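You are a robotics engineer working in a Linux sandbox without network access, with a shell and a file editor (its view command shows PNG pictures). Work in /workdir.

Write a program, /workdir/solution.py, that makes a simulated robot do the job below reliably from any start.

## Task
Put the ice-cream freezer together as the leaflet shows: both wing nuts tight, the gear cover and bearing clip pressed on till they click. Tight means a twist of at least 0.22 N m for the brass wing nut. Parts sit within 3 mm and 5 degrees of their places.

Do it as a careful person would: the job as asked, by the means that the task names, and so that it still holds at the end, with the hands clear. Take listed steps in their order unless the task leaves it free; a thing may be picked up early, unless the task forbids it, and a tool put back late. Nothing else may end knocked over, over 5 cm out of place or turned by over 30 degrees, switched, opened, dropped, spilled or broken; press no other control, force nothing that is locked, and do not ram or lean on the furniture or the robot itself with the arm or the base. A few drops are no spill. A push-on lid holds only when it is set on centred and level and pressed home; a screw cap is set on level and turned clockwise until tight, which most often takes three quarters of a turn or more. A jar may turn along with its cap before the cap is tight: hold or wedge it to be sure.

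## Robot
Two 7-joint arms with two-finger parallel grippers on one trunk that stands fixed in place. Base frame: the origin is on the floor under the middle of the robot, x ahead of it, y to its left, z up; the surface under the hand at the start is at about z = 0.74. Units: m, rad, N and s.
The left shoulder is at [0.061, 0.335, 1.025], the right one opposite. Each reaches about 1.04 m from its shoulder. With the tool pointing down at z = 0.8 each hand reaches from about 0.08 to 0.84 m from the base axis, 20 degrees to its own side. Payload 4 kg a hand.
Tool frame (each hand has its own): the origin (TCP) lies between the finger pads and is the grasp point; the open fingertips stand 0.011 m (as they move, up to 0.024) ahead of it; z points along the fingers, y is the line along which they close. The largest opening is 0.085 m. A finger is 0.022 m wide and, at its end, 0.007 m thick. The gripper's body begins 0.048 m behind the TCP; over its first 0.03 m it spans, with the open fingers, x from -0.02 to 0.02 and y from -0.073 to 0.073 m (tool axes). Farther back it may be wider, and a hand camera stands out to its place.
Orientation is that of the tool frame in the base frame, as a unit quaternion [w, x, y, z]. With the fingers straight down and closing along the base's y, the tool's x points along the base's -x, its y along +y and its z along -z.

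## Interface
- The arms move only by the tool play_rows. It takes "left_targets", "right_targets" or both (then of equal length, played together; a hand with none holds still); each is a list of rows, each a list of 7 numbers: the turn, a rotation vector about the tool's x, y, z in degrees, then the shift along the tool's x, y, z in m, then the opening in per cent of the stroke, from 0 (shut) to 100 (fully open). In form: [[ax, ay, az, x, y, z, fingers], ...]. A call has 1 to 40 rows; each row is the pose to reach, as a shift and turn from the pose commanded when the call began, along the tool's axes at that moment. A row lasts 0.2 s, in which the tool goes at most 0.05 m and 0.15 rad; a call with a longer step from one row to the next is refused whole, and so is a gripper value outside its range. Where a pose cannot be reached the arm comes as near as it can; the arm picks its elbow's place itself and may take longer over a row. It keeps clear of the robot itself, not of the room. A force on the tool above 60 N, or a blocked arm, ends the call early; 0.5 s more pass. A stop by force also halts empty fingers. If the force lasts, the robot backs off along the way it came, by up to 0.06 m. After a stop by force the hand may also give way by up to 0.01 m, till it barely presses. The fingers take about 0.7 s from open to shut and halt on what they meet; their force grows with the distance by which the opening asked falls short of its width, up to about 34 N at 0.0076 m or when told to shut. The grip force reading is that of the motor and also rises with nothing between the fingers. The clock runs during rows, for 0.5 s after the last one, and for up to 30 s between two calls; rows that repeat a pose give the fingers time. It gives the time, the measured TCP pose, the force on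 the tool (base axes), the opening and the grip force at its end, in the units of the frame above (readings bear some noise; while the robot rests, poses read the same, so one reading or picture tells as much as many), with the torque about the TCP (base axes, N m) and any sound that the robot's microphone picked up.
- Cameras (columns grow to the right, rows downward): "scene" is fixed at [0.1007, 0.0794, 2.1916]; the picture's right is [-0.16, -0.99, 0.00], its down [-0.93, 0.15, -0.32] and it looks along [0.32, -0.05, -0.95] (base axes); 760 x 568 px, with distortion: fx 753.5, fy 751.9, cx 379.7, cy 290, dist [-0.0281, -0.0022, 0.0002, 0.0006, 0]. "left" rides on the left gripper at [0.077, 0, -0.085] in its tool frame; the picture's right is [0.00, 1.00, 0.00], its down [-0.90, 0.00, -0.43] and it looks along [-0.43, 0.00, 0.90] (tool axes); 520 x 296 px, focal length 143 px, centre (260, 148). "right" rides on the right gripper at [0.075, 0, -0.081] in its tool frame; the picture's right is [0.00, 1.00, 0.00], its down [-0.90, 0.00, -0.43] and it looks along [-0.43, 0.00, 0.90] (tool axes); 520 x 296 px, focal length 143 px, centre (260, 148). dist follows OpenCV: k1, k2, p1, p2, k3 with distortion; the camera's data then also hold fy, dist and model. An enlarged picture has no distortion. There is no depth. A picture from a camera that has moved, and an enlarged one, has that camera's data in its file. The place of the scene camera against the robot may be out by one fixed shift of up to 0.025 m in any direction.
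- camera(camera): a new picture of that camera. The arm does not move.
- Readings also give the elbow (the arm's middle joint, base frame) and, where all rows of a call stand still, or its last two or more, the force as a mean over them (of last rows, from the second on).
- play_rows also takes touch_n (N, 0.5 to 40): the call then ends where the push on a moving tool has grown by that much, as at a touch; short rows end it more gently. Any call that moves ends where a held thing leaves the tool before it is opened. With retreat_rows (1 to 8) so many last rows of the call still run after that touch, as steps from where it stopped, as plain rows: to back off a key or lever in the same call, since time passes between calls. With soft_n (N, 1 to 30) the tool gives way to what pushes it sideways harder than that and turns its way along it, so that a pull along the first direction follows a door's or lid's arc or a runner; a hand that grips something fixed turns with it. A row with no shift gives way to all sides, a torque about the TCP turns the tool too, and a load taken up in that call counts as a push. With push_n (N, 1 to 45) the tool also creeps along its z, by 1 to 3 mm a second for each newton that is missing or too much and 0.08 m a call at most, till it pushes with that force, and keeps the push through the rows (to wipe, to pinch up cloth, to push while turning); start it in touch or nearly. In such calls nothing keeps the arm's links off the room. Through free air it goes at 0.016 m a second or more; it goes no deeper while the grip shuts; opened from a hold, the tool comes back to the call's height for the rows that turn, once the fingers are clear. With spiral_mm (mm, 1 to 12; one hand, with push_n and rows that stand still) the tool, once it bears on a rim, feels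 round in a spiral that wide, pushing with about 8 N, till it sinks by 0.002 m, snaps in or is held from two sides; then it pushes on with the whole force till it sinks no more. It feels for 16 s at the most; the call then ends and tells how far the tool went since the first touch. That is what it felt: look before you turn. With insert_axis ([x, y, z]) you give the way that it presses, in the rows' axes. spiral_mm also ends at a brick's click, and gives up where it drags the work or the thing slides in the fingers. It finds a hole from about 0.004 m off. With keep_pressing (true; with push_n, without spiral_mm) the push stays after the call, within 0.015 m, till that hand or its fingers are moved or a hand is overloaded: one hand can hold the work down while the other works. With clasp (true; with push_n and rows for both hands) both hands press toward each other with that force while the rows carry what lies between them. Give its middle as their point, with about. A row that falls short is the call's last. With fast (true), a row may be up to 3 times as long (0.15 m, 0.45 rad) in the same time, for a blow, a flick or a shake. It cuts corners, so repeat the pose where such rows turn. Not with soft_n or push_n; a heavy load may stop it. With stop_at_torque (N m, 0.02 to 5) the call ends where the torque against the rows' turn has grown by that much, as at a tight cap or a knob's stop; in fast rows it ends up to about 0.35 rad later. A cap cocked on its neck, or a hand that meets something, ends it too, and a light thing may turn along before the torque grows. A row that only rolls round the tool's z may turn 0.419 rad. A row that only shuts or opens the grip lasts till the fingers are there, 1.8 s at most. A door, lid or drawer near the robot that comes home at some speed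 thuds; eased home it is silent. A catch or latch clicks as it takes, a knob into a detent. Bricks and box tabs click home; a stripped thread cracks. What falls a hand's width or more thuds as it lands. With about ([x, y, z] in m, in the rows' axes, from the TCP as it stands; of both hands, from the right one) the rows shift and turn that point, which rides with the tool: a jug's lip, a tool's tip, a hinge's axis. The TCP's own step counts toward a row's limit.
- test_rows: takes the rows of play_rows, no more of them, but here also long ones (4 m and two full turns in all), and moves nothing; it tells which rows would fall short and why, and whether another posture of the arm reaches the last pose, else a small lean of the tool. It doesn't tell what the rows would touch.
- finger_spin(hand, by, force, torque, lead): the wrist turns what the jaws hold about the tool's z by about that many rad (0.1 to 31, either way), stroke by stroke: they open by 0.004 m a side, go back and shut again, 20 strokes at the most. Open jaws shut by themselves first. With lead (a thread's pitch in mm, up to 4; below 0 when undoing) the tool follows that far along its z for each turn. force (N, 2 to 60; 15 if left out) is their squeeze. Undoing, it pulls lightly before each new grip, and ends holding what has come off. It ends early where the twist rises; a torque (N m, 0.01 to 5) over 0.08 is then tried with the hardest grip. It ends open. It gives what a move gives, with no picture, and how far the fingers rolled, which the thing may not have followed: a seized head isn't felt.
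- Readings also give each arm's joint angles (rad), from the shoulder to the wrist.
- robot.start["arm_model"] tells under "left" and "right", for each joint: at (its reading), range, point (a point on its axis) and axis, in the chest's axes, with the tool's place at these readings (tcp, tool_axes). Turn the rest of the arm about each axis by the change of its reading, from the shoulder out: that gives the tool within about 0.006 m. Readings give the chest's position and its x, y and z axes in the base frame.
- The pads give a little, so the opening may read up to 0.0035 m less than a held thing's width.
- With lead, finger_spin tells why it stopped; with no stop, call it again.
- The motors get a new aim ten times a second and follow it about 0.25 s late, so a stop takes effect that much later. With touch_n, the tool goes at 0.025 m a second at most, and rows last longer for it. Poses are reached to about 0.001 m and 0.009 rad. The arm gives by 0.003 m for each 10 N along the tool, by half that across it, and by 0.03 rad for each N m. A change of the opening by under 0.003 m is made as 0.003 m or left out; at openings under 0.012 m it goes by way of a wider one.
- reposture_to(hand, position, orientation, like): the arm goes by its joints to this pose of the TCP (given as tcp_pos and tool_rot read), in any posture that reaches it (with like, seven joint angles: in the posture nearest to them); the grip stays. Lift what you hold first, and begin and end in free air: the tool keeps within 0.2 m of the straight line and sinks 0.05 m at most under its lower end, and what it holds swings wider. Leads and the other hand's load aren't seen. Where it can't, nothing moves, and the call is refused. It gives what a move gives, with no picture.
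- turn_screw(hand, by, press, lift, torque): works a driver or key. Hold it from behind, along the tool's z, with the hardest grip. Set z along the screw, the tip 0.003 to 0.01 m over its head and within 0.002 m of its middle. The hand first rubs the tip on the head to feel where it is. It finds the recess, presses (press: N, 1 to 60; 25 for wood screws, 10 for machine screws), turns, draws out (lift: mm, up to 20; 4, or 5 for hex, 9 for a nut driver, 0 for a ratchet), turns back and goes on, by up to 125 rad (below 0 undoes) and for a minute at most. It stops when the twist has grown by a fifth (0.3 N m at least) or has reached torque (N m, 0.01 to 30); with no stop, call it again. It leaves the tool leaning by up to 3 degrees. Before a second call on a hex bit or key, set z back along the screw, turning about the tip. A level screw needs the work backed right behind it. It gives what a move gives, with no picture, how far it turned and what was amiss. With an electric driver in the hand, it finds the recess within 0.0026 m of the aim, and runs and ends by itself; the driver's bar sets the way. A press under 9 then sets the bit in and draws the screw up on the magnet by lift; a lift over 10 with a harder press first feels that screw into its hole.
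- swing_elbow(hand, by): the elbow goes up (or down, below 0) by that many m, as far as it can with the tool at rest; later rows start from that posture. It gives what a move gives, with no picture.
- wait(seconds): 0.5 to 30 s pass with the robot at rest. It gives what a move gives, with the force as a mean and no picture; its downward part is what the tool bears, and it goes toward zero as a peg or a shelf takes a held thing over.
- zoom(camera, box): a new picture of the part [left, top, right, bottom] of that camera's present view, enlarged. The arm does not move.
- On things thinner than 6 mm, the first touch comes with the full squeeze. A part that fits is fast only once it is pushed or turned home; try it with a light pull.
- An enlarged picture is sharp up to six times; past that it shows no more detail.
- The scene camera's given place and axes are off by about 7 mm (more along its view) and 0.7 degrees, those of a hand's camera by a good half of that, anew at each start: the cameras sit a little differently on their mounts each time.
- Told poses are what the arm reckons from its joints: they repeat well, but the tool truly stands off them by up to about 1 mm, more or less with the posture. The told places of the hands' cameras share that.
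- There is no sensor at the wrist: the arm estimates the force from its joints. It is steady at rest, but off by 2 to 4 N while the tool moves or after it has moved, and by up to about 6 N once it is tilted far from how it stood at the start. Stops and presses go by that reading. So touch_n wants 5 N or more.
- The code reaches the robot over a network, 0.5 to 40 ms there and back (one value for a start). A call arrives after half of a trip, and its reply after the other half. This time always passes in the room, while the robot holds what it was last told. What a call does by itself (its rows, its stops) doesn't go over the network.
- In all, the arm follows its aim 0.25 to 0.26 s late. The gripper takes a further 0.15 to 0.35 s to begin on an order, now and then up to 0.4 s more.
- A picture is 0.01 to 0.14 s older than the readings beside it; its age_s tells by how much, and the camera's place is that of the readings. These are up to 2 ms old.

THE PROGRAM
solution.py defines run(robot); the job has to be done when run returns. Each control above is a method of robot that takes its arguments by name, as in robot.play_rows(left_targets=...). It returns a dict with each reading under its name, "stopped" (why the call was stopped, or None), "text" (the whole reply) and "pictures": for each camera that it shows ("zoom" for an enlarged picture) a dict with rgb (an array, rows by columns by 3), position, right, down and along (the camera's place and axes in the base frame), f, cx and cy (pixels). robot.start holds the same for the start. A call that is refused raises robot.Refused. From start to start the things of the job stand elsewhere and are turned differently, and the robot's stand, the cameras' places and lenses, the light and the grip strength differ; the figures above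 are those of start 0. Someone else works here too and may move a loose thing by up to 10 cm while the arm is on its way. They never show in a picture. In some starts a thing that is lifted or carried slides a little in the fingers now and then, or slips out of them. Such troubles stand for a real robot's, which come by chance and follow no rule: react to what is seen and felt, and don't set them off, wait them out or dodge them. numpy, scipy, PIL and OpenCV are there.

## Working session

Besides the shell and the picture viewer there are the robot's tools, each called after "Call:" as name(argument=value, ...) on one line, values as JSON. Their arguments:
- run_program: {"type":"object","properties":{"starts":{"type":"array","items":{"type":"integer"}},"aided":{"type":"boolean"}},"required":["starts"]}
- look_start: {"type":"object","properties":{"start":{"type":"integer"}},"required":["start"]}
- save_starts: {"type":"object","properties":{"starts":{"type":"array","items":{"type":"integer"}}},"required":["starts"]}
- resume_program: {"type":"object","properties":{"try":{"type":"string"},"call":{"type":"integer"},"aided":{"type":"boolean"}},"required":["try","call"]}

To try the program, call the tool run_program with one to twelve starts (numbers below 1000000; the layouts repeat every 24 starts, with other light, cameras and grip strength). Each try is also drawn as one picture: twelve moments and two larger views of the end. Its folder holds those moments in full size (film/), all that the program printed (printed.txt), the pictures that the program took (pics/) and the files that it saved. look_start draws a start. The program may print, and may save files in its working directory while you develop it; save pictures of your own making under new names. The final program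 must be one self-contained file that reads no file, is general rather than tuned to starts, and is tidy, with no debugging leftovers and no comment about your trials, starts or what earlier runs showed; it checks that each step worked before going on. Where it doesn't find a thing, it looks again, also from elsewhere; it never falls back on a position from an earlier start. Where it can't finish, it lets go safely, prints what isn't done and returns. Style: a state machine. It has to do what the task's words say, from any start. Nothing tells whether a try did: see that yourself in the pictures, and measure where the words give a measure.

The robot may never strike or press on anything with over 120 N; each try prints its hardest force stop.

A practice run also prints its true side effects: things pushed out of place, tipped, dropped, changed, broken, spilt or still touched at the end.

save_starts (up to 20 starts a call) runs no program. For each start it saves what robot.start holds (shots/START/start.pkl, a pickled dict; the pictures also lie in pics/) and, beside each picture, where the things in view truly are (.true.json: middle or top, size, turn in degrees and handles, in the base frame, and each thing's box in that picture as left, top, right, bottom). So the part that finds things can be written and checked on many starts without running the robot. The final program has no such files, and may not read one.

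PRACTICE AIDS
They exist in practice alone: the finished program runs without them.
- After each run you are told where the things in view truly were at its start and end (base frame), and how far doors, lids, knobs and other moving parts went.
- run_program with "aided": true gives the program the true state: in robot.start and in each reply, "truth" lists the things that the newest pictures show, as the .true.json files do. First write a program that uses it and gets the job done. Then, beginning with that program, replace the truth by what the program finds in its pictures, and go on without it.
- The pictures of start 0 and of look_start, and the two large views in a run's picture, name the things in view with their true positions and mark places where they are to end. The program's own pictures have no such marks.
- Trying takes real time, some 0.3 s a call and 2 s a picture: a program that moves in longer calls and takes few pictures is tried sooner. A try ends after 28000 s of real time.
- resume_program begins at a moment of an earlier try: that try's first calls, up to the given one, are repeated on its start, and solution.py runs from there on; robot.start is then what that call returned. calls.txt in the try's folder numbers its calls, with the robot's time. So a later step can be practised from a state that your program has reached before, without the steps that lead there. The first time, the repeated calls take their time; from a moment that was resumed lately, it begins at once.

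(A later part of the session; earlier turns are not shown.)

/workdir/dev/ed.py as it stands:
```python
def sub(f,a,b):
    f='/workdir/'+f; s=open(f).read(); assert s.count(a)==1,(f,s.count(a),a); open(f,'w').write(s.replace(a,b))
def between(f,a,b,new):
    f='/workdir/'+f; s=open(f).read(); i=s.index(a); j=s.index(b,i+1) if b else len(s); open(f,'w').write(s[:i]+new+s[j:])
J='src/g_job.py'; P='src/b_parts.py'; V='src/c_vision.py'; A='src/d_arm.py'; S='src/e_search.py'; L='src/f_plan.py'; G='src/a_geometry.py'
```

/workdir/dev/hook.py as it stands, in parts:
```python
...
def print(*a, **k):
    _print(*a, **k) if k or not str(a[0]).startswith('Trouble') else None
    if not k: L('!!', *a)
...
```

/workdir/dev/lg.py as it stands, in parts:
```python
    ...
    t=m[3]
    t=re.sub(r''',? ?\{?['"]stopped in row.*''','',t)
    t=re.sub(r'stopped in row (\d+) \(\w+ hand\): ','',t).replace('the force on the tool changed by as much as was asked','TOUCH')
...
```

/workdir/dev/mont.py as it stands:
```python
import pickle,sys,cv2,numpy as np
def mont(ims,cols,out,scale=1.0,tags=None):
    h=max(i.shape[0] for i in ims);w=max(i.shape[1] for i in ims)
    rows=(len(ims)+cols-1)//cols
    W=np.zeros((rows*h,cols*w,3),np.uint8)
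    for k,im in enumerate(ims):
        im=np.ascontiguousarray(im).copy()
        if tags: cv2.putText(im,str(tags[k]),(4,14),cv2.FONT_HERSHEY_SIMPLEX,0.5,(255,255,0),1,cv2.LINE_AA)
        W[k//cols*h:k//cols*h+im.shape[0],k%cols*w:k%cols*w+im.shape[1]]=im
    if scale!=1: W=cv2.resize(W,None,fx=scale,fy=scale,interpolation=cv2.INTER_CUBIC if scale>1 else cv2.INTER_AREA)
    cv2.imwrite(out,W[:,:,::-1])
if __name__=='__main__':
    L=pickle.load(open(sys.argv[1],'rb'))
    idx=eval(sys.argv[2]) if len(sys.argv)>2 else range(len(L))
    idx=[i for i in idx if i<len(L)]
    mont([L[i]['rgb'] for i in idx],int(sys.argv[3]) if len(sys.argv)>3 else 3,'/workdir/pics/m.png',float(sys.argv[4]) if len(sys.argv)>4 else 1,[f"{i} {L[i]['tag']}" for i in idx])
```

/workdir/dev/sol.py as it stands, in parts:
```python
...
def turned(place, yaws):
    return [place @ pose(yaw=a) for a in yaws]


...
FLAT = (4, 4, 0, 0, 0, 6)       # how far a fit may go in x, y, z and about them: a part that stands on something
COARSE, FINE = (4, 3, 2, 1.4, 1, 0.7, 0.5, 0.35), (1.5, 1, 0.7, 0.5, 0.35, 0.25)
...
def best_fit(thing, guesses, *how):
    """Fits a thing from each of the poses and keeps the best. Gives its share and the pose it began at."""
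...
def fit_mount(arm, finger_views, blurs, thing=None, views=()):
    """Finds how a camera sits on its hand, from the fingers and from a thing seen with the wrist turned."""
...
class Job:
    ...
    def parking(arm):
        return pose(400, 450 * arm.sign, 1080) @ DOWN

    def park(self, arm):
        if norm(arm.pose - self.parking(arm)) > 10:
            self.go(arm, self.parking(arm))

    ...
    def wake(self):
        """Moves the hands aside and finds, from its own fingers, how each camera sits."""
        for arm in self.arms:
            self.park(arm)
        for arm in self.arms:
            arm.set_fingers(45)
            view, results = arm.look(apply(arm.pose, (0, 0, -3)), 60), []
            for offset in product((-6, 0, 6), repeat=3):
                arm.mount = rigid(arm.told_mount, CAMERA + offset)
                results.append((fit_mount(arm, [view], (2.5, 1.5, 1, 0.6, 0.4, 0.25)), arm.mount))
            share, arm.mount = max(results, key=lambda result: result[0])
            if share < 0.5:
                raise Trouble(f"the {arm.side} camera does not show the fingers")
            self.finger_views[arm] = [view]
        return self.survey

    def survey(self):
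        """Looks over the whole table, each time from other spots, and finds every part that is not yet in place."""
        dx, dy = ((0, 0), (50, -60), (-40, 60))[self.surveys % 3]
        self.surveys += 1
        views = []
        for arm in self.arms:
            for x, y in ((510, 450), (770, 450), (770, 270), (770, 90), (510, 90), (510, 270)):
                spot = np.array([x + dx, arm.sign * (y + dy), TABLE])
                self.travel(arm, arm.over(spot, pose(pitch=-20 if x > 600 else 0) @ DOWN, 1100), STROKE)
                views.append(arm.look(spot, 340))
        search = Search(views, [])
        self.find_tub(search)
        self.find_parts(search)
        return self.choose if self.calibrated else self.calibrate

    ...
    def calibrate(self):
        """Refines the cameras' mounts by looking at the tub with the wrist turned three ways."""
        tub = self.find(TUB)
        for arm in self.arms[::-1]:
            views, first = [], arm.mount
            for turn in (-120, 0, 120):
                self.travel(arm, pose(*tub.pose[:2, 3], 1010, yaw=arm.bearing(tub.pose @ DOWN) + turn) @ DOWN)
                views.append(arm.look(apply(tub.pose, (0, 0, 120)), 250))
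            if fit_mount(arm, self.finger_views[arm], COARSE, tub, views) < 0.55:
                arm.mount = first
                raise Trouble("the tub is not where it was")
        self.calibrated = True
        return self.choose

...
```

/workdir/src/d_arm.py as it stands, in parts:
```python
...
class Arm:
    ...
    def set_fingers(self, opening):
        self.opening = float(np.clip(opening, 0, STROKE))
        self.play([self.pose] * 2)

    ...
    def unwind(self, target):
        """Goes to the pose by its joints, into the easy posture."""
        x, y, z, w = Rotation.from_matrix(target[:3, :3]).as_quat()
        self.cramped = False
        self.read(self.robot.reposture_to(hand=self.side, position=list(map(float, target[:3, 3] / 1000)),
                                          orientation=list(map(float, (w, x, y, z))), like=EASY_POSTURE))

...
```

```bash
cd /workdir/dev; python - <<'E'
from ed import *
sub(J,'''        for arm in self.arms:
            self.park(arm)
        for arm in self.arms:
            arm.set_fingers(45)''','''        for arm in self.arms:
            with suppress(self.robot.Refused):
                arm.unwind(self.parking(arm))
            self.park(arm)
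        for arm in self.arms:
            arm.set_fingers(45)''')
sub(J,'(770, 90), (510, 90)','(770, 90), (630, 30), (510, 90)')
sub(J,'''            if fit_mount(arm, self.finger_views[arm], COARSE, tub, views) < 0.55:''','''            best_fit(tub, turned(tub.pose, (0, -10, 10)), views, (), FLAT, COARSE[:4])
            if fit_mount(arm, self.finger_views[arm], COARSE, tub, views) < 0.55:''')
E
cd ..; for s in 48 49 51 57; do echo "-- $s"; python dev/lg.py 013_start$s 0 999 '!!|SUNK|PLAN|SLIDE' 170; done
```

```text
-- 48
44 PLAN left reloc tub cost 0 (689.1 110.9 855.9 -13.4) -> (581.9 69.6 855.9 61.6) cpu 0.2
54 !! Trouble: the left arm could not reach its goal
81 PLAN left  cream cylinder cost 0.1 (720.3 206.2 862.8 -75.0) -> (629.3 -12.3 874.8 -26.9) cpu 0.1
103 SUNK cream cylinder True 0 off (-0.3 -0.1)
109 PLAN left  dasher cost 1.0 (539.9 214.4 877.5 -12.4 -10.0 0) -> (649.0 27.3 893.5 -41.6 -10.0 0) cpu 0
123 SLIDE dasher (0.6 0.1 -0.8 0.2 -0.2 0.1)
131 SUNK dasher True 0.8 off (0.5 -0.1)
137 PLAN left  scraper cost 1.9 (655.6 346.0 862.0 77.8 -9.0 -0.2) -> (655.7 49.2 877.5 -101.9 -5.0 0) cpu 0
163 SUNK scraper True 0.6 off (0.8 -0.5)
169 !! Trouble: the scraper was not found
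195 PLAN left  scraper cost 3.1 (671.0 399.3 863.4 88.0 -6.1 0.8) -> (645.4 12.8 878.2 -97.3 -10.0 0) cpu 0
211 SLIDE scraper (-0.4 -0.4 0.5 1.2 0 4.0)
221 SUNK scraper False 14.8 off (5.3 3.2)
222 !! Trouble: the left arm could not reach its goal
225 !! Trouble: the left arm could not reach its goal
228 !! Trouble: the left arm could not reach its goal
232 SLIDE scraper (5.0 -0.6 -4.2 3.5 -10.2 -3.4)
233 !! Trouble: the left arm could not reach its goal
237 SLIDE scraper (1.3 -0.1 -6.3 6.3 -4.7 -6.9)
245 SUNK scraper True 1.0 off (-0.3 0.3)
272 PLAN left  scraper cost 2.6 (671.7 404.7 863.7 76.3 -11.0 0) -> (647.9 8.6 878.7 -102.7 -15.0 0) cpu 0
288 SLIDE scraper (0.7 -0.2 -2.2 -1.7 3.8 0)
295 SUNK scraper False 86.2 off (-1.8 -1.5)
301 SLIDE scraper (-0.3 -0.7 -0.3 -3.4 -1.7 -2.0)
309 SUNK scraper False 40.8 off (2.1 -0.2)
309 !! Trouble: the scraper does not go in
313 SLIDE scraper (-9.3 0.3 1.5 0.7 23.2 -1.0)
319 SUNK scraper False 11.6 off (3.8 4.6)
321 !! Trouble: the left arm could not reach its goal
324 !! Not done: scraper, lid, spacer, spacer, gear frame, wing nut, wing nut, crown gear, crank, gear cover, bearing clip
324 !! left 11 t 712.4
-- 49
31 !! Trouble: the tub was not found
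70 PLAN left  cream cylinder cost 0.2 (722.8 194.2 862.8 60.0) -> (621.9 68.1 874.8 -29.9) cpu 0.1
84 SLIDE cream cylinder (0.5 -0.3 -1.0 0.3 -0.1 -0.1)
91 SUNK cream cylinder True 1.0 off (-0.3 0.3)
97 PLAN left  dasher cost 0 (560.5 230.3 875.9 19.4) -> (603.2 32.1 891.9 -44.9) cpu 0
111 SLIDE dasher (-0.7 0.2 1.2 0 0 -0.1)
118 SUNK dasher True -1.2 off (0.1 0.7)
124 PLAN left  scraper cost 0.3 (714.3 393.5 861.2 -74.8 -4.0 0.1) -> (599.9 51.7 876.6 -90.1) cpu 0.1
126 !! Trouble: the scraper is not where it was
153 PLAN left  scraper cost 0.3 (730.4 331.4 861.3 -73.7 4.0 0) -> (600.0 7.1 876.6 -90.1) cpu 0
168 SLIDE scraper (1.8 -0.1 -1.8 -0.1 -1.6 0.3)
180 SUNK scraper False 2.0 off (-0.6 1.0)
181 !! Trouble: the left arm could not reach its goal
184 !! Trouble: the left arm could not reach its goal
187 !! Trouble: the left arm could not reach its goal
190 !! Trouble: the left arm could not reach its goal
193 !! Trouble: the left arm could not reach its goal
196 !! Trouble: the left arm could not reach its goal
198 !! Not done: scraper, scraper, lid, spacer, spacer, gear frame, wing nut, wing nut, crown gear, crank, gear cover, bearing clip
198 !! left 12 t 409.5
-- 51
44 PLAN left  cream cylinder cost 0 (716.5 258.1 862.8 0) -> (603.9 61.2 874.8 -25.0) cpu 0
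58 SLIDE cream cylinder (-0.1 -0.1 0.3 -0.6 1.3 0.1)
64 SUNK cream cylinder True -0.1 off (-0.5 -0.7)
70 PLAN left  dasher cost 0 (566.7 321.8 875.9 -41.7) -> (622.7 100.2 891.9 3.1) cpu 0
80 !! Trouble: the left arm was stopped: the held thing left the tool
107 PLAN left  dasher cost 0 (568.6 321.3 875.9 -40.0) -> (622.6 99.9 891.9 9.7) cpu 0
122 SLIDE dasher (0.7 0 -0.9 0.2 -0.1 0.4)
129 SUNK dasher True 0.5 off (0.6 -0.1)
135 PLAN left  scraper cost 0.5 (730.1 411.0 861.2 -75.8 4.0 0) -> (621.5 78.2 876.6 -94.4) cpu 0.1
149 SLIDE scraper (1.0 -0.1 -0.8 -0.1 -1.4 0.4)
160 SUNK scraper True 1.3 off (0.6 -0.4)
166 PLAN left  scraper cost 0.5 (715.2 474.6 861.3 -77.0 -4.0 0) -> (624.7 121.7 876.6 -94.5) cpu 0
168 !! Trouble: the scraper is not where it was
195 PLAN left  scraper cost 0.5 (715.2 473.2 861.3 -76.4 -4.0 -0.1) -> (624.3 122.7 876.6 -94.5) cpu 0
198 !! Trouble: the scraper is not where it was
225 PLAN left  scraper cost 0.5 (715.2 473.4 861.3 -77.0 -4.0 0) -> (624.4 122.7 876.6 -94.5) cpu 0
228 !! Trouble: the scraper is not where it was
255 PLAN left  scraper cost 0.4 (715.0 473.4 861.3 -59.3 -3.8 -1.2) -> (625.3 121.6 876.6 -94.6) cpu 0
260 !! Trouble: the scraper is not where it was
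287 PLAN left  scraper cost 0.5 (715.3 473.2 861.3 -77.0 -4.0 0) -> (624.6 122.5 876.6 -94.4) cpu 0
290 !! Trouble: the scraper is not where it was
317 !! Trouble: the tub was not found again
344 PLAN left  scraper cost 0.5 (715.7 473.6 861.3 102.6 4.0 0) -> (620.7 79.2 876.6 -94.5) cpu 0
360 SLIDE scraper (0 -0.1 0.1 0 -1.4 0.6)
367 SUNK scraper False 76.5 off (2.7 4.7)
374 SLIDE scraper (-9.5 0 3.5 0.8 25.5 -0.3)
381 SUNK scraper False 94.2 off (3.3 2.9)
381 !! Trouble: the scraper does not go in
384 SLIDE scraper (-13.6 -0.1 6.3 0 42.5 0.1)
391 SUNK scraper True -2.1 off (-0.5 -0.4)
396 !! Not done: scraper, lid, spacer, spacer, gear frame, wing nut, wing nut, crown gear, crank, gear cover, bearing clip
396 !! left 11 t 791.6
-- 57
26 !! Trouble: the right arm could not reach its goal
65 PLAN left  cream cylinder cost 2.0 (839.3 336.8 865.1 15.0 -20.0 0) -> (648.7 -29.6 877.1 -37.2 -20.0 0) cpu 0.1
85 SUNK cream cylinder True -0.1 off (-0.2 0.4)
91 PLAN right  dasher cost 1.1 (619.8 120.7 877.5 52.8 -10.0 0) -> (624.5 -68.3 893.5 -22.2 -10.0 0) cpu 0
113 SUNK dasher True 0.2 off (0.5 0.2)
119 PLAN left  scraper cost 2.8 (685.9 338.0 863.2 -46.6 -18.6 -1.8) -> (633.1 -46.6 878.7 -84.9 -15.0 0) cpu 0.1
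124 !! Trouble: the scraper is not where it was
151 !! Trouble: the scraper was not found
178 PLAN left  scraper cost 2.9 (704.1 284.9 864.4 -68.6 -21.0 0.3) -> (628.9 -81.3 879.1 -96.9 -25.0 0) cpu 0.1
193 SLIDE scraper (-0.9 -0.6 -1.8 -1.1 10.7 1.5)
200 SUNK scraper False 94.2 off (-0.4 0.6)
201 !! Trouble: the left arm could not reach its goal
204 !! Trouble: the left arm could not reach its goal
207 !! Trouble: the left arm could not reach its goal
210 !! Trouble: the left arm could not reach its goal
213 !! Trouble: the left arm could not reach its goal
215 !! Not done: scraper, scraper, lid, spacer, spacer, gear frame, wing nut, wing nut, crown gear, crank, gear cover, bearing clip
215 !! left 12 t 447.7
```

```bash
cd /workdir; python dev/lg.py 013_start49 124 127 . 200; python dev/lg.py 013_start49 153 187 . 210
```

```text
124 FIT#32 dasher [46, 47] share 0.64 d(-0.3 -0.3 1.0 0.1 0.1 0) (599.8 29.7 757.0 89.9 0.1 0.1) TRUE (600 30 756) yaw 90 tilt 0
124 == choose scraper
124 PLAN left  scraper cost 0.3 (714.3 393.5 861.2 -74.8 -4.0 0.1) -> (599.9 51.7 876.6 -90.1) cpu 0.1
124 == approach scraper
125 l 17r  (713.6 395.3 891.7 -74.6 -3.8 0.1) e(-0.7 1.8 0.5) F(-2 -1 -1) Tz0.06 w22.8 J78,83,1265  
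126 FIT#33 scraper [48] share 0.29 d(0.2 8.2 0 0 0 -0.6) (706.8 389.9 850.4 104.5 4.0 -0.2) TRUE (713 392 850) yaw 106 tilt 4
126 !! Trouble: the scraper is not where it was
126 == recover scraper
127 l 2r  (713.6 395.2 891.8 -74.6 -3.8 0.1) e(0 -0.1 0.1) F(-2 -1 -1) Tz0.05 w22.8 J78,83,1265  
153 FIT#34 tub [52] share 0.76 d(0.5 0.2 0 0) (600.2 29.6 740.0 -90.0) TRUE (600 30 740) yaw -90 tilt 0
153 LOCATE True
153 FIT#35 drying stand [51, 50, 52] share 0.60 d(0 0 0 0) (721.4 362.8 740.0 106.5) 
153 FIT#36 scraper [51, 50] share 0.75 d(-0.2 0 0 0 0 -1.1) (712.6 392.3 850.4 105.4 4.0 -0.1) TRUE (713 392 850) yaw 106 tilt 4
153 FIT#37 scraper [51, 50, 52] share 0.70 d(-0.1 -0.2 0 0 0 -0.2) (729.9 333.1 850.4 -73.7 4.0 0) TRUE (730 333 850) yaw -74 tilt 4
153 LOCATE True
153 FIT#38 gear frame [58, 57, 56] share 0.70 d(0 0 0 0) (663.9 -235.8 740.0 84.9) TRUE (664 -235 740) yaw 85 tilt 0
153 LOCATE True
153 FIT#39 lid [54, 49, 53] share 0.75 d(0 0 0 0) (541.0 370.9 740.0 0) TRUE (541 371 740) yaw -2 tilt 0
153 LOCATE True
153 FIT#40 crank [59, 60] share 0.66 d(0 0 0 0) (430.0 -256.1 749.8 92.5 2.0 -5.8) TRUE (430 -255 750) yaw 161 tilt 95
153 LOCATE True
153 FIT#41 gear cover [58, 52] share 0.55 d(0 0 0 0) (764.0 -4.1 740.0 0) TRUE (761 -3 740) yaw -51 tilt 0
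153 LOCATE True
153 FIT#42 crown gear [53, 59] share 0.73 d(0 0 0 0 0 -5.0) (440.6 9.0 740.0 -27.8) TRUE (440 9 740) yaw 60 tilt 0
153 LOCATE True
153 FIT#43 spacer [54, 49, 53] share 0.71 d(0 0 0 0) (437.2 345.7 740.0 0) TRUE (437 346 740) yaw -58 tilt 0
153 LOCATE True
153 FIT#44 spacer [54, 53, 49] share 0.69 d(0 0 0 0) (470.2 288.6 740.0 0) TRUE (470 288 740) yaw 168 tilt 0
153 LOCATE True
153 FIT#45 bearing clip [58, 57] share 0.71 d(0 0 0 0) (845.9 -146.3 740.0 65.1) TRUE (846 -146 740) yaw -115 tilt 0
153 LOCATE True
153 FIT#46 wing nut [57, 56, 58] share 0.70 d(0 0 0 0 0 -0.1) (765.9 -380.8 740.0 76.4) TRUE (766 -381 740) yaw -103 tilt 0
153 LOCATE True
153 FIT#47 wing nut [59, 53, 60] share 0.70 d(0 0 0 0) (470.0 -79.2 740.0 126.6) TRUE (470 -80 740) yaw -54 tilt 0
153 == choose scraper
153 PLAN left  scraper cost 0.3 (730.4 331.4 861.3 -73.7 4.0 0) -> (600.0 7.1 876.6 -90.1) cpu 0
153 == approach scraper
154 r 6r  (400.9 -450.6 1079.9 0.3 0.1 0) e(0.9 -0.6 -0.1) F(-1 2 -2) Tz-0.04 w85.3 J81,26,1441  
155 l 20r  (731.5 332.7 893.3 -73.5 4.0 0) e(1.1 1.3 2.0) F(-2 -0 -1) Tz0.02 w22.8 J85,76,1233  
156 FIT#48 scraper [61] share 0.79 d(-0.8 0 0 0 0 0.3) (729.8 333.8 850.5 -73.5 4.0 0) TRUE (730 333 850) yaw -74 tilt 4
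157 l 2r  (730.7 331.4 886.0 -73.5 4.0 0.2) e(0.4 -0.7 0.7) F(-2 -1 -0) Tz0.02 w22.8 J84,76,1233  
158 FIT#49 scraper [62] share 0.79 d(0.3 0 0 0 0 0.3) (729.8 333.5 850.4 -73.2 4.0 0) TRUE (730 333 850) yaw -74 tilt 4
158 == grasp scraper
159 l 4r t (730.1 332.0 868.1 -73.0 4.0 0) e(-0.2 0.2 -1.2) F(-1 -1 1) Tz0.03 w22.8 J82,76,1229  
160 l 3r t (730.6 331.9 861.6 -73.0 4.0 0) e(0.3 0.1 0.3) F(-1 -1 0) Tz0.13 w22.8 J81,76,1227  
161 l 2r  (730.6 331.9 861.8 -73.5 4.0 0.2) e(0 0 0.2) F(-1 -1 0) Tz0.09 w14.4 J81,76,1228  
162 FIT#50 scraper [63] share 0.76 d(-0.1 0.2 0 0 0 -0.1) (730.0 333.6 850.4 -73.3 4.0 0) TRUE (730 333 850) yaw -74 tilt 4
162 FIT#51 scraper [63] share 0.70 d(2.2 0 3.1 -0.1 -5.0 0) (730.7 331.3 853.4 -73.2 -1.0 -0.1) TRUE (730 333 850) yaw -74 tilt 4
162 == lift scraper
163 l 6r  (730.5 332.7 887.4 -73.5 0.2 0) e(0.1 0 0.5) F(-1 0 -2) Tz0.04 w14.4 J82,79,1241  
163 == aim scraper
164 l 17r  (601.9 106.9 1038.6 -90.0 -0.2 0.4) e(0.6 0.3 0.6) F(-2 -1 -1) Tz0.05 w14.4 J90,72,1348  
165 FIT#52 tub [64] share 0.73 d(-0.3 0.1 0 0 0 0.4) (600.3 29.9 740.0 -89.7) TRUE (600 30 740) yaw -90 tilt 0
166 FIT#53 dasher [65] share 0.79 d(0.5 -0.2 0 0 0 -18.4) (600.1 30.0 756.0 89.9) TRUE (600 30 756) yaw 90 tilt 0
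166 == insert scraper
167 l 7r  (598.8 7.7 1000.3 -90.4 -0.1 0.2) e(-1.4 -0.3 0.1) F(-1 -1 -1) Tz-0.01 w14.4 J90,63,1306  
168 FIT#54 scraper [66] share 0.78 d(3.9 0 4.9 -0.2 -3.4 -0.2) (598.7 4.9 993.7 -90.4 -3.5 -0.2) TRUE (599 8 989) yaw -91 tilt 0
168 SLIDE scraper (1.8 -0.1 -1.8 -0.1 -1.6 0.3)
169 l 2r  (600.9 10.1 991.6 -90.0 -1.6 0.3) e(0.8 0.3 -0.7) F(-2 -1 0) Tz-0.01 w14.4 J87,63,1310  
170 l 1r t (600.2 10.1 989.9 -90.0 -1.6 0.3) e(0.1 0.3 0.6) F(-2 -1 -0) Tz0.07 w14.4 J87,63,1311  
171 l 3r t (600.5 9.4 983.4 -89.8 -1.6 0.2) e(0.4 -0.4 -0.9) F(-0 -0 -0) Tz0.13 w14.4 J86,63,1310  
172 l 5r t (600.2 9.8 977.3 -90.3 -1.6 0.3) e(0.1 0 1.0) F(-3 -0 -0) Tz0.15 w14.4 J85,65,1310  
173 l 16r t (599.3 9.2 900.7 -90.3 -1.6 0.2) e(-0.8 -0.6 -0.6) F(-2 -1 -0) Tz0.07 w14.4 J73,65,1297  
174 l 2r t (600.4 10.2 895.9 -89.8 -1.6 0.2) e(0.3 0.4 -0.4) F(-2 -0 0) Tz-0.01 w14.4 J73,65,1295  
175 l 6r t (600.3 9.8 888.7 -89.8 -1.6 0.2) e(0.2 0 0.4) F(-1 -1 -1) Tz0.01 w14.4 J72,65,1294  
176 l 1r t (600.1 9.6 883.7 -90.3 -1.6 0.2) e(0 -0.2 -0.6) F(-2) Tz0.00 w14.4 J71,65,1292  
177 l 2r t (599.9 9.5 879.5 -89.8 -1.6 0.3) e(-0.2 -0.3 0.2) F(-1 -1 -0) Tz0.05 w14.4 J70,65,1291  
178 l 6r t (600.5 9.4 877.7 -89.8 -1.6 0.3) e(0.4 -0.4 6.4) F(-1 -1 0) Tz0.04 w14.4 J70,65,1290 TOUCH
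180 l 3r {push_n: 10, spiral_mm: 4} (599.5 10.8 877.3 -90.2 -2.3 1.1) e(-0.4 1.1 -0.4) F(-1 -3 8) Tz0.06 w14.4 J68,65,1296  {went: [-0.0006, 0.0014, -0.0004]}
180 SUNK scraper False 2.0 off (-0.6 1.0)
181 l 19r  (598.7 12.1 984.6 -90.2 -2.0 0.6) e(-0.8 1.3 -7.7) F(-3 -0 -1) Tz-0.10 w14.4 J85,63,1316  
181 !! Trouble: the left arm could not reach its goal
181 == recover scraper
182 l 4r  (598.6 12.5 1036.5 -90.2 -2.0 0.6) e(-0.1 0.4 0.5) F(-2 -1 -2) Tz0.03 w14.4 J94,62,1315  
183 l reposture_to {position: [0.4, 0.45, 1.08], orientation: [0, 1.0, 0, 0], like: [-0.33, 0.15, 0, 1.55, 0, 1.4, 0.33]} (399.8 450.4 1080.4 0.3 -0.1 -0.1)  F(-1 -1 -1) Tz0.01 w14.4 J80,20,1443  
183 == put_back scraper
184 l 23r  (731.2 331.1 908.0 -73.6 2.4 1.1) e(1.2 -2.6 12.9) F(-0 -2 15) Tz0.08 w15.6 J84,69,1246  
184 !! Trouble: the left arm could not reach its goal
184 == recover scraper
185 l 10r  (731.2 331.5 1022.9 -73.5 1.4 4.0) e(0 0.4 -14.4) F(-1 0 -1) Tz0.00 w15.6 J99,71,1262  
186 l reposture_to {position: [0.4, 0.45, 1.08], orientation: [0, 1.0, 0, 0], like: [-0.33, 0.15, 0, 1.55, 0, 1.4, 0.33]} (400.0 450.5 1080.3 -0.1 0.2 0)  F(-2 -1 0) Tz0.05 w15.6 J81,20,1442  
186 == put_back scraper
187 l 23r  (731.4 333.6 908.0 -73.0 2.2 1.2) e(1.4 -0.1 12.9) F(-4 -0 15) Tz0.06 w15.6 J84,67,1245  
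187 !! Trouble: the left arm could not reach its goal
187 == recover scraper
```

```bash
cd /workdir; grep -o 'the commanded pose[^{]*' runs/013_start49/log.txt | sort | uniq -c | head -3; python dev/lg.py 013_start51 166 262 'FIT.*scraper' | head -20;  python dev/lg.py 013_start57 119 202 'FIT.*scraper' | head -20; python dev/sv.py 013_start49 "f[33,48,50,51,54]" 013_start49 "[48]" -3x1
```

```text
      4 the commanded pose now lies on the row's line, as far along as the tool got 
      4 the commanded pose now lies on the row's line, as far along as the tool got"}
166 FIT#59 scraper [57, 58] share 0.77 d(1.4 -0.1 1.5 0.3 2.2 -0.3) (621.1 77.4 867.2 -94.8 2.2 0.2) TRUE (621 77 866) yaw -94 tilt 3
168 FIT#60 scraper [59] share 0.33 d(-2.7 7.2 0 0 0 -3.1) (709.2 468.7 850.6 99.9 4.0 -0.3) TRUE (717 470 850) yaw 103 tilt 4
195 FIT#63 scraper [61, 62] share 0.75 d(0 0 0 0 0 0.8) (715.6 471.5 850.4 103.6 4.0 0.1) TRUE (717 470 850) yaw 103 tilt 4
198 FIT#74 scraper [72] share 0.33 d(-1.2 6.9 0 0 0 -4.1) (709.2 468.7 850.5 99.5 4.0 -0.2) TRUE (717 470 850) yaw 103 tilt 4
225 FIT#77 scraper [74] share 0.76 d(-0.3 0.1 0 0 0 0.1) (715.6 471.7 850.4 103.0 4.0 0) TRUE (717 470 850) yaw 103 tilt 4
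228 FIT#88 scraper [85] share 0.36 d(-0.7 7.0 0 0 0 -3.3) (709.0 469.4 850.5 99.8 4.0 -0.2) TRUE (717 470 850) yaw 103 tilt 4
255 FIT#91 scraper [87] share 0.64 d(-0.7 0 0 0 0 17.5) (715.7 471.8 850.4 120.7 3.8 1.2) TRUE (717 470 850) yaw 103 tilt 4
258 FIT#102 scraper [98] share 0.78 d(0.2 0.5 0 0 0 -17.5) (715.1 471.8 850.4 103.1 4.0 0) TRUE (717 470 850) yaw 103 tilt 4
260 FIT#103 scraper [99] share 0.37 d(-1.4 7.4 0 0 0 -6.7) (708.2 468.7 850.5 96.4 4.0 -0.5) TRUE (717 470 850) yaw 103 tilt 4
122 FIT#32 scraper [45] share 0.67 d(0.5 -0.8 0 0 0 -13.2) (688.1 336.4 850.4 107.7 4.0 0) TRUE (688 336 850) yaw 108 tilt 4
124 FIT#33 scraper [46] share 0.31 d(-1.4 -6.5 0 0 0 2.7) (694.6 337.0 850.5 110.4 4.0 0.2) TRUE (688 336 850) yaw 108 tilt 4
178 FIT#48 scraper [61, 60] share 0.57 d(0 0 0 0 0 -1.0) (688.2 336.4 850.4 106.6 4.0 -0.1) TRUE (688 336 850) yaw 108 tilt 4
178 FIT#49 scraper [61, 60, 62] share 0.48 d(0 0.3 0 0 0 3.9) (707.1 277.3 850.4 -68.5 4.0 0.3) TRUE (707 278 850) yaw -72 tilt 4
181 FIT#60 scraper [71] share 0.78 d(0.4 0 0 0 0 -2.2) (707.3 277.0 850.4 -70.7 4.0 0.1) TRUE (707 278 850) yaw -72 tilt 4
183 FIT#61 scraper [72] share 0.81 d(-0.2 -0.1 0 0 0 -1.2) (707.1 277.2 850.4 -71.9 4.0 0) TRUE (707 278 850) yaw -72 tilt 4
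187 FIT#62 scraper [73] share 0.72 d(0 -0.4 0 0 0 0.6) (706.7 277.1 850.4 -71.3 4.0 0.1) TRUE (707 277 850) yaw -72 tilt 4
187 FIT#63 scraper [73] share 0.78 d(-0.1 -0.1 0 0.5 4.1 -0.1) (706.6 277.1 850.4 -71.3 8.1 0.5) TRUE (707 277 850) yaw -72 tilt 4
193 FIT#66 scraper [76] share 0.63 d(0.7 0.1 3.0 0.1 -6.7 -1.8) (627.1 -91.7 992.2 -99.2 -6.5 -0.2) TRUE (628 -91 989) yaw -98 tilt 0
```

View /workdir/pics/m.png

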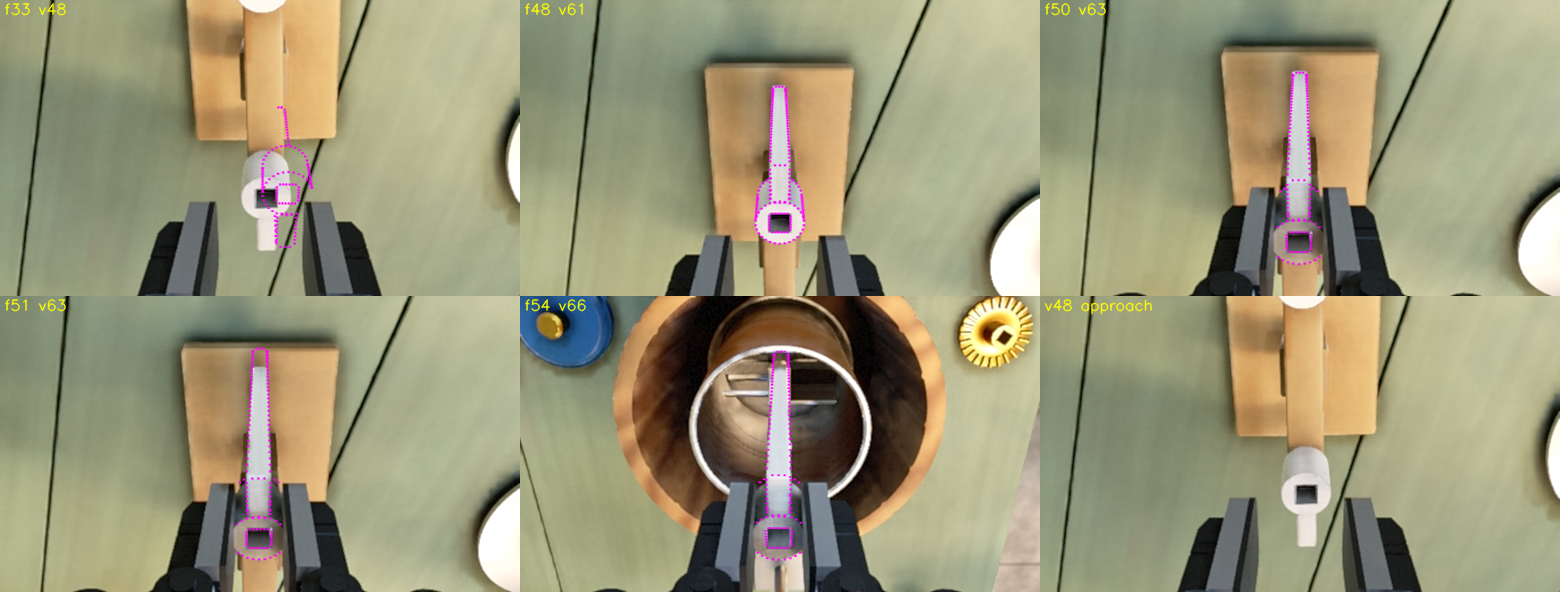

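```bash
cd /workdir; python dev/lg.py 013_start51 76 83 . 200; python dev/lg.py 013_start48 44 56 . 190;  python dev/lg.py 013_start48 56 170 'scraper' 150 | grep FIT; python dev/lg.py 013_start48 205 222 . 190
```

```text
76 l 3r t (566.3 322.7 875.8 -41.2 -0.5 0.1) e(-0.2 0.5 -0.1) F(-2 1 0) Tz0.26 w28.1 J55,46,1365  
77 l 2r  (566.3 322.4 876.0 -41.5 -0.3 0.4) e(0 -0.3 0.2) F(-1 0 2) Tz0.03 w12.0 J54,46,1366  
78 FIT#26 dasher [30] share 0.75 d(-0.1 0.3 0 0 0 -0.2) (566.3 322.4 740.0 33.1) TRUE (567 321 740) yaw 33 tilt 0
78 FIT#27 dasher [30] share 0.75 d(0.1 -0.4 0.5 -0.1) (566.6 322.2 740.5 33.0 0 -0.1) TRUE (567 321 740) yaw 33 tilt 0
78 == lift dasher
79 l 6r  (566.4 322.1 901.0 -41.6 -0.4 0.5) e(0.1 -0.3 0) F(-0 -0 1) Tz-0.07 w12.0 J58,45,1374  
79 == aim dasher
80 l 18r  (566.3 322.3 998.4 -41.6 -0.6 0.6) e(28.3 229.4 -72.6) F(-2 -1 2) Tz0.00 w0 J73,44,1395 the held thing left the tool
80 !! Trouble: the left arm was stopped: the held thing left the tool
80 == recover dasher
81 l 2r  (566.4 322.3 998.6 -41.6 -0.6 0.6) e(0.1 0 0.2) F(0) Tz0.02 w28.1 J73,44,1395  
82 l 6r  (566.3 322.2 1065.4 -41.6 -0.6 0.6) e(-0.1 -0.1 -0.3) F(-1 -1 0) Tz-0.09 w28.1 J85,44,1401  
82 == survey dasher
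83 l 10r  (474.0 388.1 1100.2 0 -0.1 0) e(-0.4 0.8 0.2) F(1 -0 1) Tz0.08 w85.3 J86,12,1432  
44 MOUNT left 0.78 (4.9 1.5 4.6 -0.1 0.1 0.1) (669.9 30.2 740.0 1.6) TRUE (670 30 740) yaw 1 tilt 0
44 == choose cream cylinder
44 PLAN left reloc tub cost 0 (689.1 110.9 855.9 -13.4) -> (581.9 69.6 855.9 61.6) cpu 0.2
44 == approach cream cylinder
45 l 25r  (689.0 110.4 954.9 -13.6 0.1 -0.2) e(-0.1 -0.5 -0.1) F(1 1 0) Tz-0.12 w31.6 J92,-8,1252  
46 FIT#16 tub [20] share 0.80 d(0.1 -0.2 0 0 0 0.1) (670.0 30.0 740.0 1.7) TRUE (670 30 740) yaw 1 tilt 0
47 l 2r  (688.8 111.0 948.8 -13.1 -0.1 0.2) e(-0.3 0.2 -0.2) F(1 0 -0) Tz-0.14 w31.6 J90,-9,1255  
48 FIT#17 tub [21] share 0.79 d(0.1 0.1 0 0) (670.1 30.1 740.0 1.7) TRUE (670 30 740) yaw 1 tilt 0
48 == grasp cream cylinder
49 l 17r t (688.9 110.3 863.6 -13.4 0.2 -0.1) e(-0.2 -0.6 -0.3) F(1 -1 0) Tz0.07 w31.6 J78,-10,1239  
50 l 3r t (689.0 110.9 855.6 -13.4 0.2 -0.1) e(-0.1 0 -0.3) F(1 -0 -0) Tz0.11 w31.6 J77,-10,1237  
51 l 2r  (689.7 109.4 856.6 -13.0 -0.3 -1.5) e(0.7 -1.5 1.0) F(2 -1 1) Tz0.22 w10.8 J76,-10,1239  
51 == slide_tub cream cylinder
52 l 32r  (581.8 70.4 858.2 60.9 -1.7 -2.5) e(-1.7 0.6 1.6) F(-4 -1 1) Tz-0.44 w10.0 J58,-85,1323  
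53 l 2r  (581.6 71.0 857.4 60.5 -1.8 -3.0) e(-0.2 0.6 -0.8) F(0 -1 -1) Tz-0.05 w30.8 J56,-85,1325  
54 l 10r  (628.1 -31.3 994.0 61.5 -1.6 -0.9) e(7.9 -0.8 -6.0) F(1 0 -0) Tz-0.04 w30.8 J100,-93,1243  
54 !! Trouble: the left arm could not reach its goal
54 == recover cream cylinder
55 l 2r  (628.1 -31.2 994.4 61.5 -1.6 -1.1) e(0 0.1 0.4) F(1 0 -0) Tz-0.05 w30.8 J100,-93,1243  
56 l reposture_to {position: [0.4, 0.45, 1.08], orientation: [0, 1.0, 0, 0], like: [-0.33, 0.15, 0, 1.55, 0, 1.4, 0.33]} (399.3 450.3 1080.4 0.1 0 0.1)  F(-0 -1 -1) Tz-0.16 w30.8 J80,20,1443  
56 == survey cream cylinder
81 FIT#21 scraper [] share 0.00 d(0 0 0 0) (671.6 409.2 850.4 75.6 4.0 0) TRUE (671 409 850) yaw 77 tilt 4
81 FIT#22 scraper [22, 27] share 0.66 d(-0.7 0.2 0 0 0 2.2) (656.4 349.8 850.4 -102.2 4.0 0.2) TRUE (657 349 850) yaw -103 tilt 4
139 FIT#50 scraper [50] share 0.80 d(1.6 0.6 0 0 0 -1.3) (656.7 348.1 850.3 -103.5 4.0 0.1) TRUE (657 349 850) yaw -103 tilt 4
141 FIT#51 scraper [51] share 0.78 d(-0.1 0 0 0 0 0.5) (656.7 348.2 850.3 -103.0 4.0 0.1) TRUE (657 349 850) yaw -103 tilt 4
145 FIT#52 scraper [52] share 0.78 d(-0.1 -0.5 0 0 0 -0.3) (656.2 348.4 850.3 -103.3 4.0 0.1) TRUE (657 349 850) yaw -104 tilt 3
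145 FIT#53 scraper [52] share 0.81 d(0.4 0 -0.7 -0.2 -1.0 -0.1) (656.2 348.1 849.6 -103.4 3.0 -0.2) TRUE (657 349 850) yaw -104 tilt 3
153 FIT#56 scraper [55] share 0.81 d(0.2 0 -0.3 0.2 -0.6 -0.6) (656.1 45.9 988.0 77.5 -0.3 0.2) TRUE (656 47 988) yaw 77 tilt 1
169 FIT#57 scraper [56, 57] share 0.80 d(0.3 -0.8 0.2 -1.3 -0.7 -0.2) (656.8 46.0 865.9 77.8 -0.7 -1.3) TRUE (656 45 866) yaw 77 tilt 3
205 l 6r  (671.0 399.1 887.9 89.9 -9.8 -0.2) e(0.2 -0.3 -0.3) F(-1 -0 -3) Tz-0.16 w14.8 J73,-69,1271  
205 == aim scraper
206 l 40r  (661.5 101.4 1040.2 -84.8 -10.1 -0.5) e(-0.9 -0.1 0.8) F(-0 1 1) Tz-0.17 w14.8 J94,70,1307  
207 l 7r  (662.0 82.9 1038.2 -96.4 -9.6 -0.1) e(0.2 0.6 -1.1) F(3 0 1) Tz-0.20 w14.8 J99,78,1286  
208 FIT#76 tub [73] share 0.77 d(0.8 0.1 0 0 0 0.2) (649.6 26.1 740.0 71.0) TRUE (649 26 740) yaw 71 tilt 0
209 FIT#77 dasher [74] share 0.82 d(-0.4 -0.7 0 0 0 6.4) (651.9 24.7 756.0 77.4) TRUE (652 25 756) yaw -103 tilt 0
209 == insert scraper
210 l 7r  (646.2 11.9 1001.8 -89.9 -9.9 -0.7) e(-1.0 0 0.3) F(0 1 0) Tz-0.07 w14.8 J91,67,1282  
211 FIT#78 scraper [75] share 0.67 d(1.1 0.1 2.6 1.6 -3.8 -0.7) (646.1 3.0 991.6 -103.7 -3.9 1.4) TRUE (645 2 989) yaw -103 tilt 1
211 SLIDE scraper (-0.4 -0.4 0.5 1.2 0 4.0)
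212 l 2r  (647.7 11.5 996.2 -85.5 -9.7 -2.2) e(0.8 -0.1 0.1) F(1 0 1) Tz0.03 w14.8 J92,63,1274  
213 l 1r t (646.5 11.4 993.4 -85.5 -10.1 -2.5) e(-0.4 -0.2 0.3) F(0 -0 0) Tz0.04 w14.8 J92,63,1276  
214 l 3r t (646.5 12.2 988.2 -85.4 -9.7 -2.2) e(-0.4 0.6 0.1) F(-1 -0 -0) Tz-0.03 w14.8 J91,63,1277  
215 l 6r t (647.5 11.2 980.5 -85.4 -9.6 -2.1) e(0.6 -0.4 0.4) F(2 2 1) Tz0.07 w14.8 J89,63,1276  
216 l 16r t (646.2 11.2 903.8 -85.4 -10.0 -2.5) e(-0.7 -0.4 -1.3) F(1 1 0) Tz-0.21 w14.8 J77,65,1269  
217 l 2r t (646.2 11.1 900.3 -85.4 -10.0 -2.5) e(-0.7 -0.5 0.2) F(0 -0 0) Tz-0.22 w14.8 J76,66,1268  
218 l 6r t (648.0 11.6 894.4 -85.5 -10.1 -2.3) e(1.1 0 2.3) F(1 -0 2) Tz-0.15 w14.8 J76,67,1266  
219 l 3r {push_n: 10, spiral_mm: 4} (648.4 13.7 894.2 -84.2 -10.3 -2.2) e(0.4 2.1 -0.2) F(-1 1 8) Tz0.01 w14.8 J74,65,1269  {went: [0.0005, 0.0021, -0.0003]}
220 l 2r t (648.0 13.1 894.2 -85.2 -10.0 -2.1) e(1.1 1.5 6.1) F(-1 -0 3) Tz-0.10 w14.8 J75,66,1268 TOUCH
221 l 3r {push_n: 10, spiral_mm: 4} (652.2 14.8 893.9 -85.1 -10.0 -2.3) e(4.2 1.7 -0.3) F(-0 1 10) Tz-0.19 w14.8 J76,66,1263  {went: [0.0034, 0.0015, -0.0002]}
221 SUNK scraper False 14.8 off (5.3 3.2)
222 l 17r  (652.9 13.7 989.7 -85.5 -9.9 -2.3) e(0.7 -1.1 -6.4) F(0 1 -0) Tz0.11 w14.8 J92,63,1269  
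222 !! Trouble: the left arm could not reach its goal
222 == recover scraper
```

```bash
cd /workdir; python - <<'E'
import re,numpy as np
for r in ('013_start51','013_start48'):
    S={'l':np.zeros(6),'r':np.zeros(6)}; E=[];C=[];prev={}
    out=[]
    for l in open(f'runs/{r}/log.txt'):
        m=re.match(r'\[\s*(\d+).*?\]\s+([lr]) (\S+).*',l)
        if not m: continue
        e=re.search(r' e\(([^)]*)\)',l)
        if not e or 'stopped' in l or 'push_n' in l or 'left the tool' in l: S[m[2]]=np.zeros(6); prev.pop(m[2],None); continue
        e=np.array(e[1].split(),float)
        if abs(e).max()>4: S[m[2]]=np.zeros(6); prev.pop(m[2],None); continue
        S[m[2]]+=e; E.append(e); C.append(S[m[2]].copy())
        if m[2] in prev: out.append(prev[m[2]]*e)
        prev[m[2]]=e
    E=np.array(E);C=np.array(C)
    print(len(E),'e rms',E.std(0).round(2),'cum rms',np.sqrt((C**2).mean(0)).round(2),'lag1 corr',(np.mean(out,0)/E.var(0)).round(2))
E
```

```text
233 e rms [0.49 0.49 0.76 0.17 0.17 0.16] cum rms [2.06 1.56 3.53 0.23 0.36 0.17] lag1 corr [-0.28 -0.17 -0.11 -0.28 -0.21 -0.34]
191 e rms [0.49 0.48 0.74 0.21 0.21 0.2 ] cum rms [1.08 1.81 1.05 0.21 0.25 0.29] lag1 corr [-0.24 -0.27 -0.21 -0.36 -0.11 -0.29]
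```

```bash
cd /workdir; for f in runs/0{06,07,08,10,11,13}_*/log.txt; do grep -h -A1 "push_n" $f | grep -v '^--' | sed -E "s/'insert_axis': \[[^]]*\]//; s/ J[0-9,-]+//; s/the (left|right) tool went since the first touch/went/; s/stopped in row.*/STOP/" | cut -c1-175; done | head -50
```

```text
[301  539.7]   l 3r {'push_n': 10, 'spiral_mm': 4, } (581.0 74.0 961.7 -63.0 9.6 0.0) e(1.0 7.4 -5.5 -0.2 -0.1 -0.4) F(1 -2 -2) Tz-0.14 w17.2 STOP
[301  539.7]    TEXT 
[350  614.5]   r 15r {'push_n': 25, } (569.8 71.4 956.1 36.3 -26.9 -0.4) e(0.4 1.6 -5.0 0.8 -1.2 0.5) F(-6 -1 25) Tz0.04 w0.0  
[350  614.5]    TEXT 
[374  653.7]   l 15r {'push_n': 25, } (669.3 63.3 922.6 -11.3 -11.6 -0.5) e(2.9 -0.4 -18.0 -0.9 -0.7 0.0) F(-2 1 24) Tz-0.10 w32.0  
[374  653.7]    TEXT 
[184  274.9]   l 3r {'push_n': 10, 'spiral_mm': 4, } (614.1 1.7 894.3 -34.4 -1.7 -0.2) e(-0.4 0.4 -48.2 -1.2 -1.4 0.1) F(-2 -1 0) Tz0.20 w31.5 STOP
[184  274.9]    TEXT 
[206  305.2]   l 3r {'push_n': 10, 'spiral_mm': 4, } (632.4 198.2 893.2 -20.2 -0.7 0.0) e(-1.4 0.3 -48.9 -0.4 -0.4 -0.0) F(-2 -1 2) Tz0.28 w29.7 STOP
[206  305.2]    TEXT 
[182  279.8]   l 3r {'push_n': 10, 'spiral_mm': 4, } (592.9 -36.7 894.3 -31.7 -0.1 0.1) e(-0.2 0.0 -48.1 0.1 -0.0 -0.1) F(-1 0 2) Tz0.05 w30.7 STOP
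[182  279.8]    TEXT 
[343  704.0]   r 3r {'push_n': 10, 'spiral_mm': 4, } (595.5 60.7 968.6 41.0 -7.0 0.3) e(-2.6 -1.3 -1.2 1.8 -1.0 -1.1) F(2 1 7) Tz-0.04 w17.7  {'went': [-0.0026, -0.0012, -0.00
[343  704.0]    TEXT 
[345  709.0]   r 15r {'push_n': 25, } (595.8 61.6 968.3 41.2 -7.2 0.3) e(-0.8 0.7 -0.6 0.6 -0.7 0.0) F(-7 -7 24) Tz-0.15 w17.7  
[345  709.0]    TEXT 
[ 16  368.5]   r 3r {'push_n': 10, 'spiral_mm': 4, } (573.0 -29.9 934.0 29.0 -0.0 -0.4) e(-1.1 -0.7 -7.3 0.0 -0.1 0.0) F(-2 0 -2) Tz0.06 w42.0 STOP
[ 17  370.0]   r 5r {'touch_n': 7.0} (573.0 -29.9 934.0 29.0 -0.1 -0.3) e(-1.3 -1.0 7.2 0.1 -0.2 -0.0) F(-2 0 -1) Tz0.06 w42.0 STOP
[328  818.6]   r 3r {'push_n': 10, 'spiral_mm': 4, } (567.5 164.7 927.7 43.8 -15.0 0.4) e(-5.0 2.4 -15.9 -0.2 0.4 -0.0) F(-1 1 -2) Tz-0.17 w42.0 STOP
[329  819.9]   r 4r {'touch_n': 7.0} (570.2 164.6 928.2 43.9 -14.9 0.6) e(-2.5 2.4 0.3 0.2 0.1 0.3) F(-4 3 -3) Tz-0.28 w42.0  
[219  447.8]   l 3r {'push_n': 10, , 'spiral_mm': 4} (648.4 13.7 894.2 -84.2 -10.3 -2.2) e(0.4 2.1 -0.2 -0.2 -0.1 1.3) F(-1 1 8) Tz0.01 w14.8  {'went': [0.0005, 0.0021, -0.000
[220  449.0]   l 2r {'touch_n': 7.0} (648.0 13.1 894.2 -85.2 -10.0 -2.1) e(1.1 1.5 6.1 -0.1 -0.3 0.4) F(-1 -0 3) Tz-0.10 w14.8 STOP
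[221  465.9]   l 3r {'push_n': 10, , 'spiral_mm': 4} (652.2 14.8 893.9 -85.1 -10.0 -2.3) e(4.2 1.7 -0.3 -0.1 0.2 0.1) F(-0 1 10) Tz-0.19 w14.8  {'went': [0.0034, 0.0015, -0.00
[221  465.9]   SUNK scraper False 14.8 off (5.3 3.2)
[295  643.7]   l 3r {'push_n': 10, , 'spiral_mm': 4} (644.0 11.9 962.9 -106.1 -11.2 2.1) e(-1.3 -1.0 -7.3 0.0 0.0 -1.4) F(0 1 -2) Tz0.07 w14.4  {'went': [-0.0013, -0.001, -0.0
[295  643.7]   SUNK scraper False 86.2 off (-1.8 -1.5)
[309  665.8]   l 3r {'push_n': 10, , 'spiral_mm': 4} (647.4 10.6 919.5 -108.3 -17.1 4.0) e(1.9 -0.3 -6.0 0.3 0.5 -1.0) F(-0 -1 0) Tz0.02 w14.4 STOP
[309  665.8]   SUNK scraper False 40.8 off (2.1 -0.2)
[319  702.3]   l 3r {'push_n': 10, , 'spiral_mm': 4} (677.4 419.1 875.2 75.7 12.0 -1.0) e(3.3 4.3 1.0 -0.5 -0.4 -0.1) F(4 -1 8) Tz-0.07 w14.4  {'went': [0.0032, 0.0043, 0.001]
[319  702.3]   SUNK scraper False 11.6 off (3.8 4.6)
[180  345.3]   l 3r {'push_n': 10, , 'spiral_mm': 4} (599.5 10.8 877.3 -90.2 -2.3 1.1) e(-0.4 1.1 -0.4 -0.7 -0.7 0.2) F(-1 -3 8) Tz0.06 w14.4  {'went': [-0.0006, 0.0014, -0.00
[180  345.3]   SUNK scraper False 2.0 off (-0.6 1.0)
[154  304.5]   l 3r {'push_n': 10, , 'spiral_mm': 4} (621.1 79.3 898.2 -94.1 -1.6 0.2) e(0.2 -0.2 -80.4 -0.2 0.0 -0.0) F(-1 2 1) Tz0.21 w14.3  
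[155  306.0]   l 1r {'touch_n': 7.0} (621.1 79.2 895.8 -94.6 -1.3 -0.1) e(-0.2 0.0 -1.1 0.1 0.1 -0.2) F(-1 -0 -1) Tz0.15 w14.3  
[365  711.4]   l 3r {'push_n': 10, , 'spiral_mm': 4} (622.7 79.5 957.2 -92.6 -5.4 0.5) e(1.5 2.4 -23.2 -3.8 -0.3 0.3) F(-1 0 -0) Tz0.28 w14.3 STOP
[366  712.5]   l 11r {'touch_n': 7.0} (623.3 79.7 957.2 -92.5 -4.9 0.5) e(2.1 3.2 53.4 -3.5 -0.3 0.3) F(-3 0 3) Tz0.12 w14.3 STOP
[367  729.6]   l 3r {'push_n': 10, , 'spiral_mm': 4} (623.9 81.2 954.3 -92.9 -5.1 0.5) e(0.6 1.5 -2.9 -0.2 -0.0 -0.4) F(-1 2 9) Tz0.04 w14.3  {'went': [0.0008, 0.0023, -0.0025
[367  729.6]   SUNK scraper False 76.5 off (2.7 4.7)
[381  758.0]   l 3r {'push_n': 10, , 'spiral_mm': 4} (622.8 70.7 971.0 -101.8 25.8 -0.6) e(2.5 3.4 -5.0 0.1 -0.1 -0.2) F(-3 2 2) Tz-0.08 w14.3 STOP
[381  758.0]   SUNK scraper False 94.2 off (3.3 2.9)
[391  780.4]   l 3r {'push_n': 10, , 'spiral_mm': 4} (711.5 485.6 854.8 103.3 45.2 0.1) e(-0.8 0.2 -9.9 1.3 0.4 -0.1) F(-4 -2 -0) Tz0.62 w14.3 STOP
[391  780.4]   SUNK scraper True -2.1 off (-0.5 -0.4)
[200  399.9]   l 3r {'push_n': 10, , 'spiral_mm': 4} (628.2 -83.7 972.1 -95.8 -14.4 0.7) e(-0.3 0.3 -1.0 0.2 -0.0 0.6) F(-2 -0 10) Tz-0.29 w14.4  {'went': [-0.0003, 0.0006, -0
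[200  399.9]   SUNK scraper False 94.2 off (-0.4 0.6)grep: runs/006_*/log.txt: No such file or directory
```

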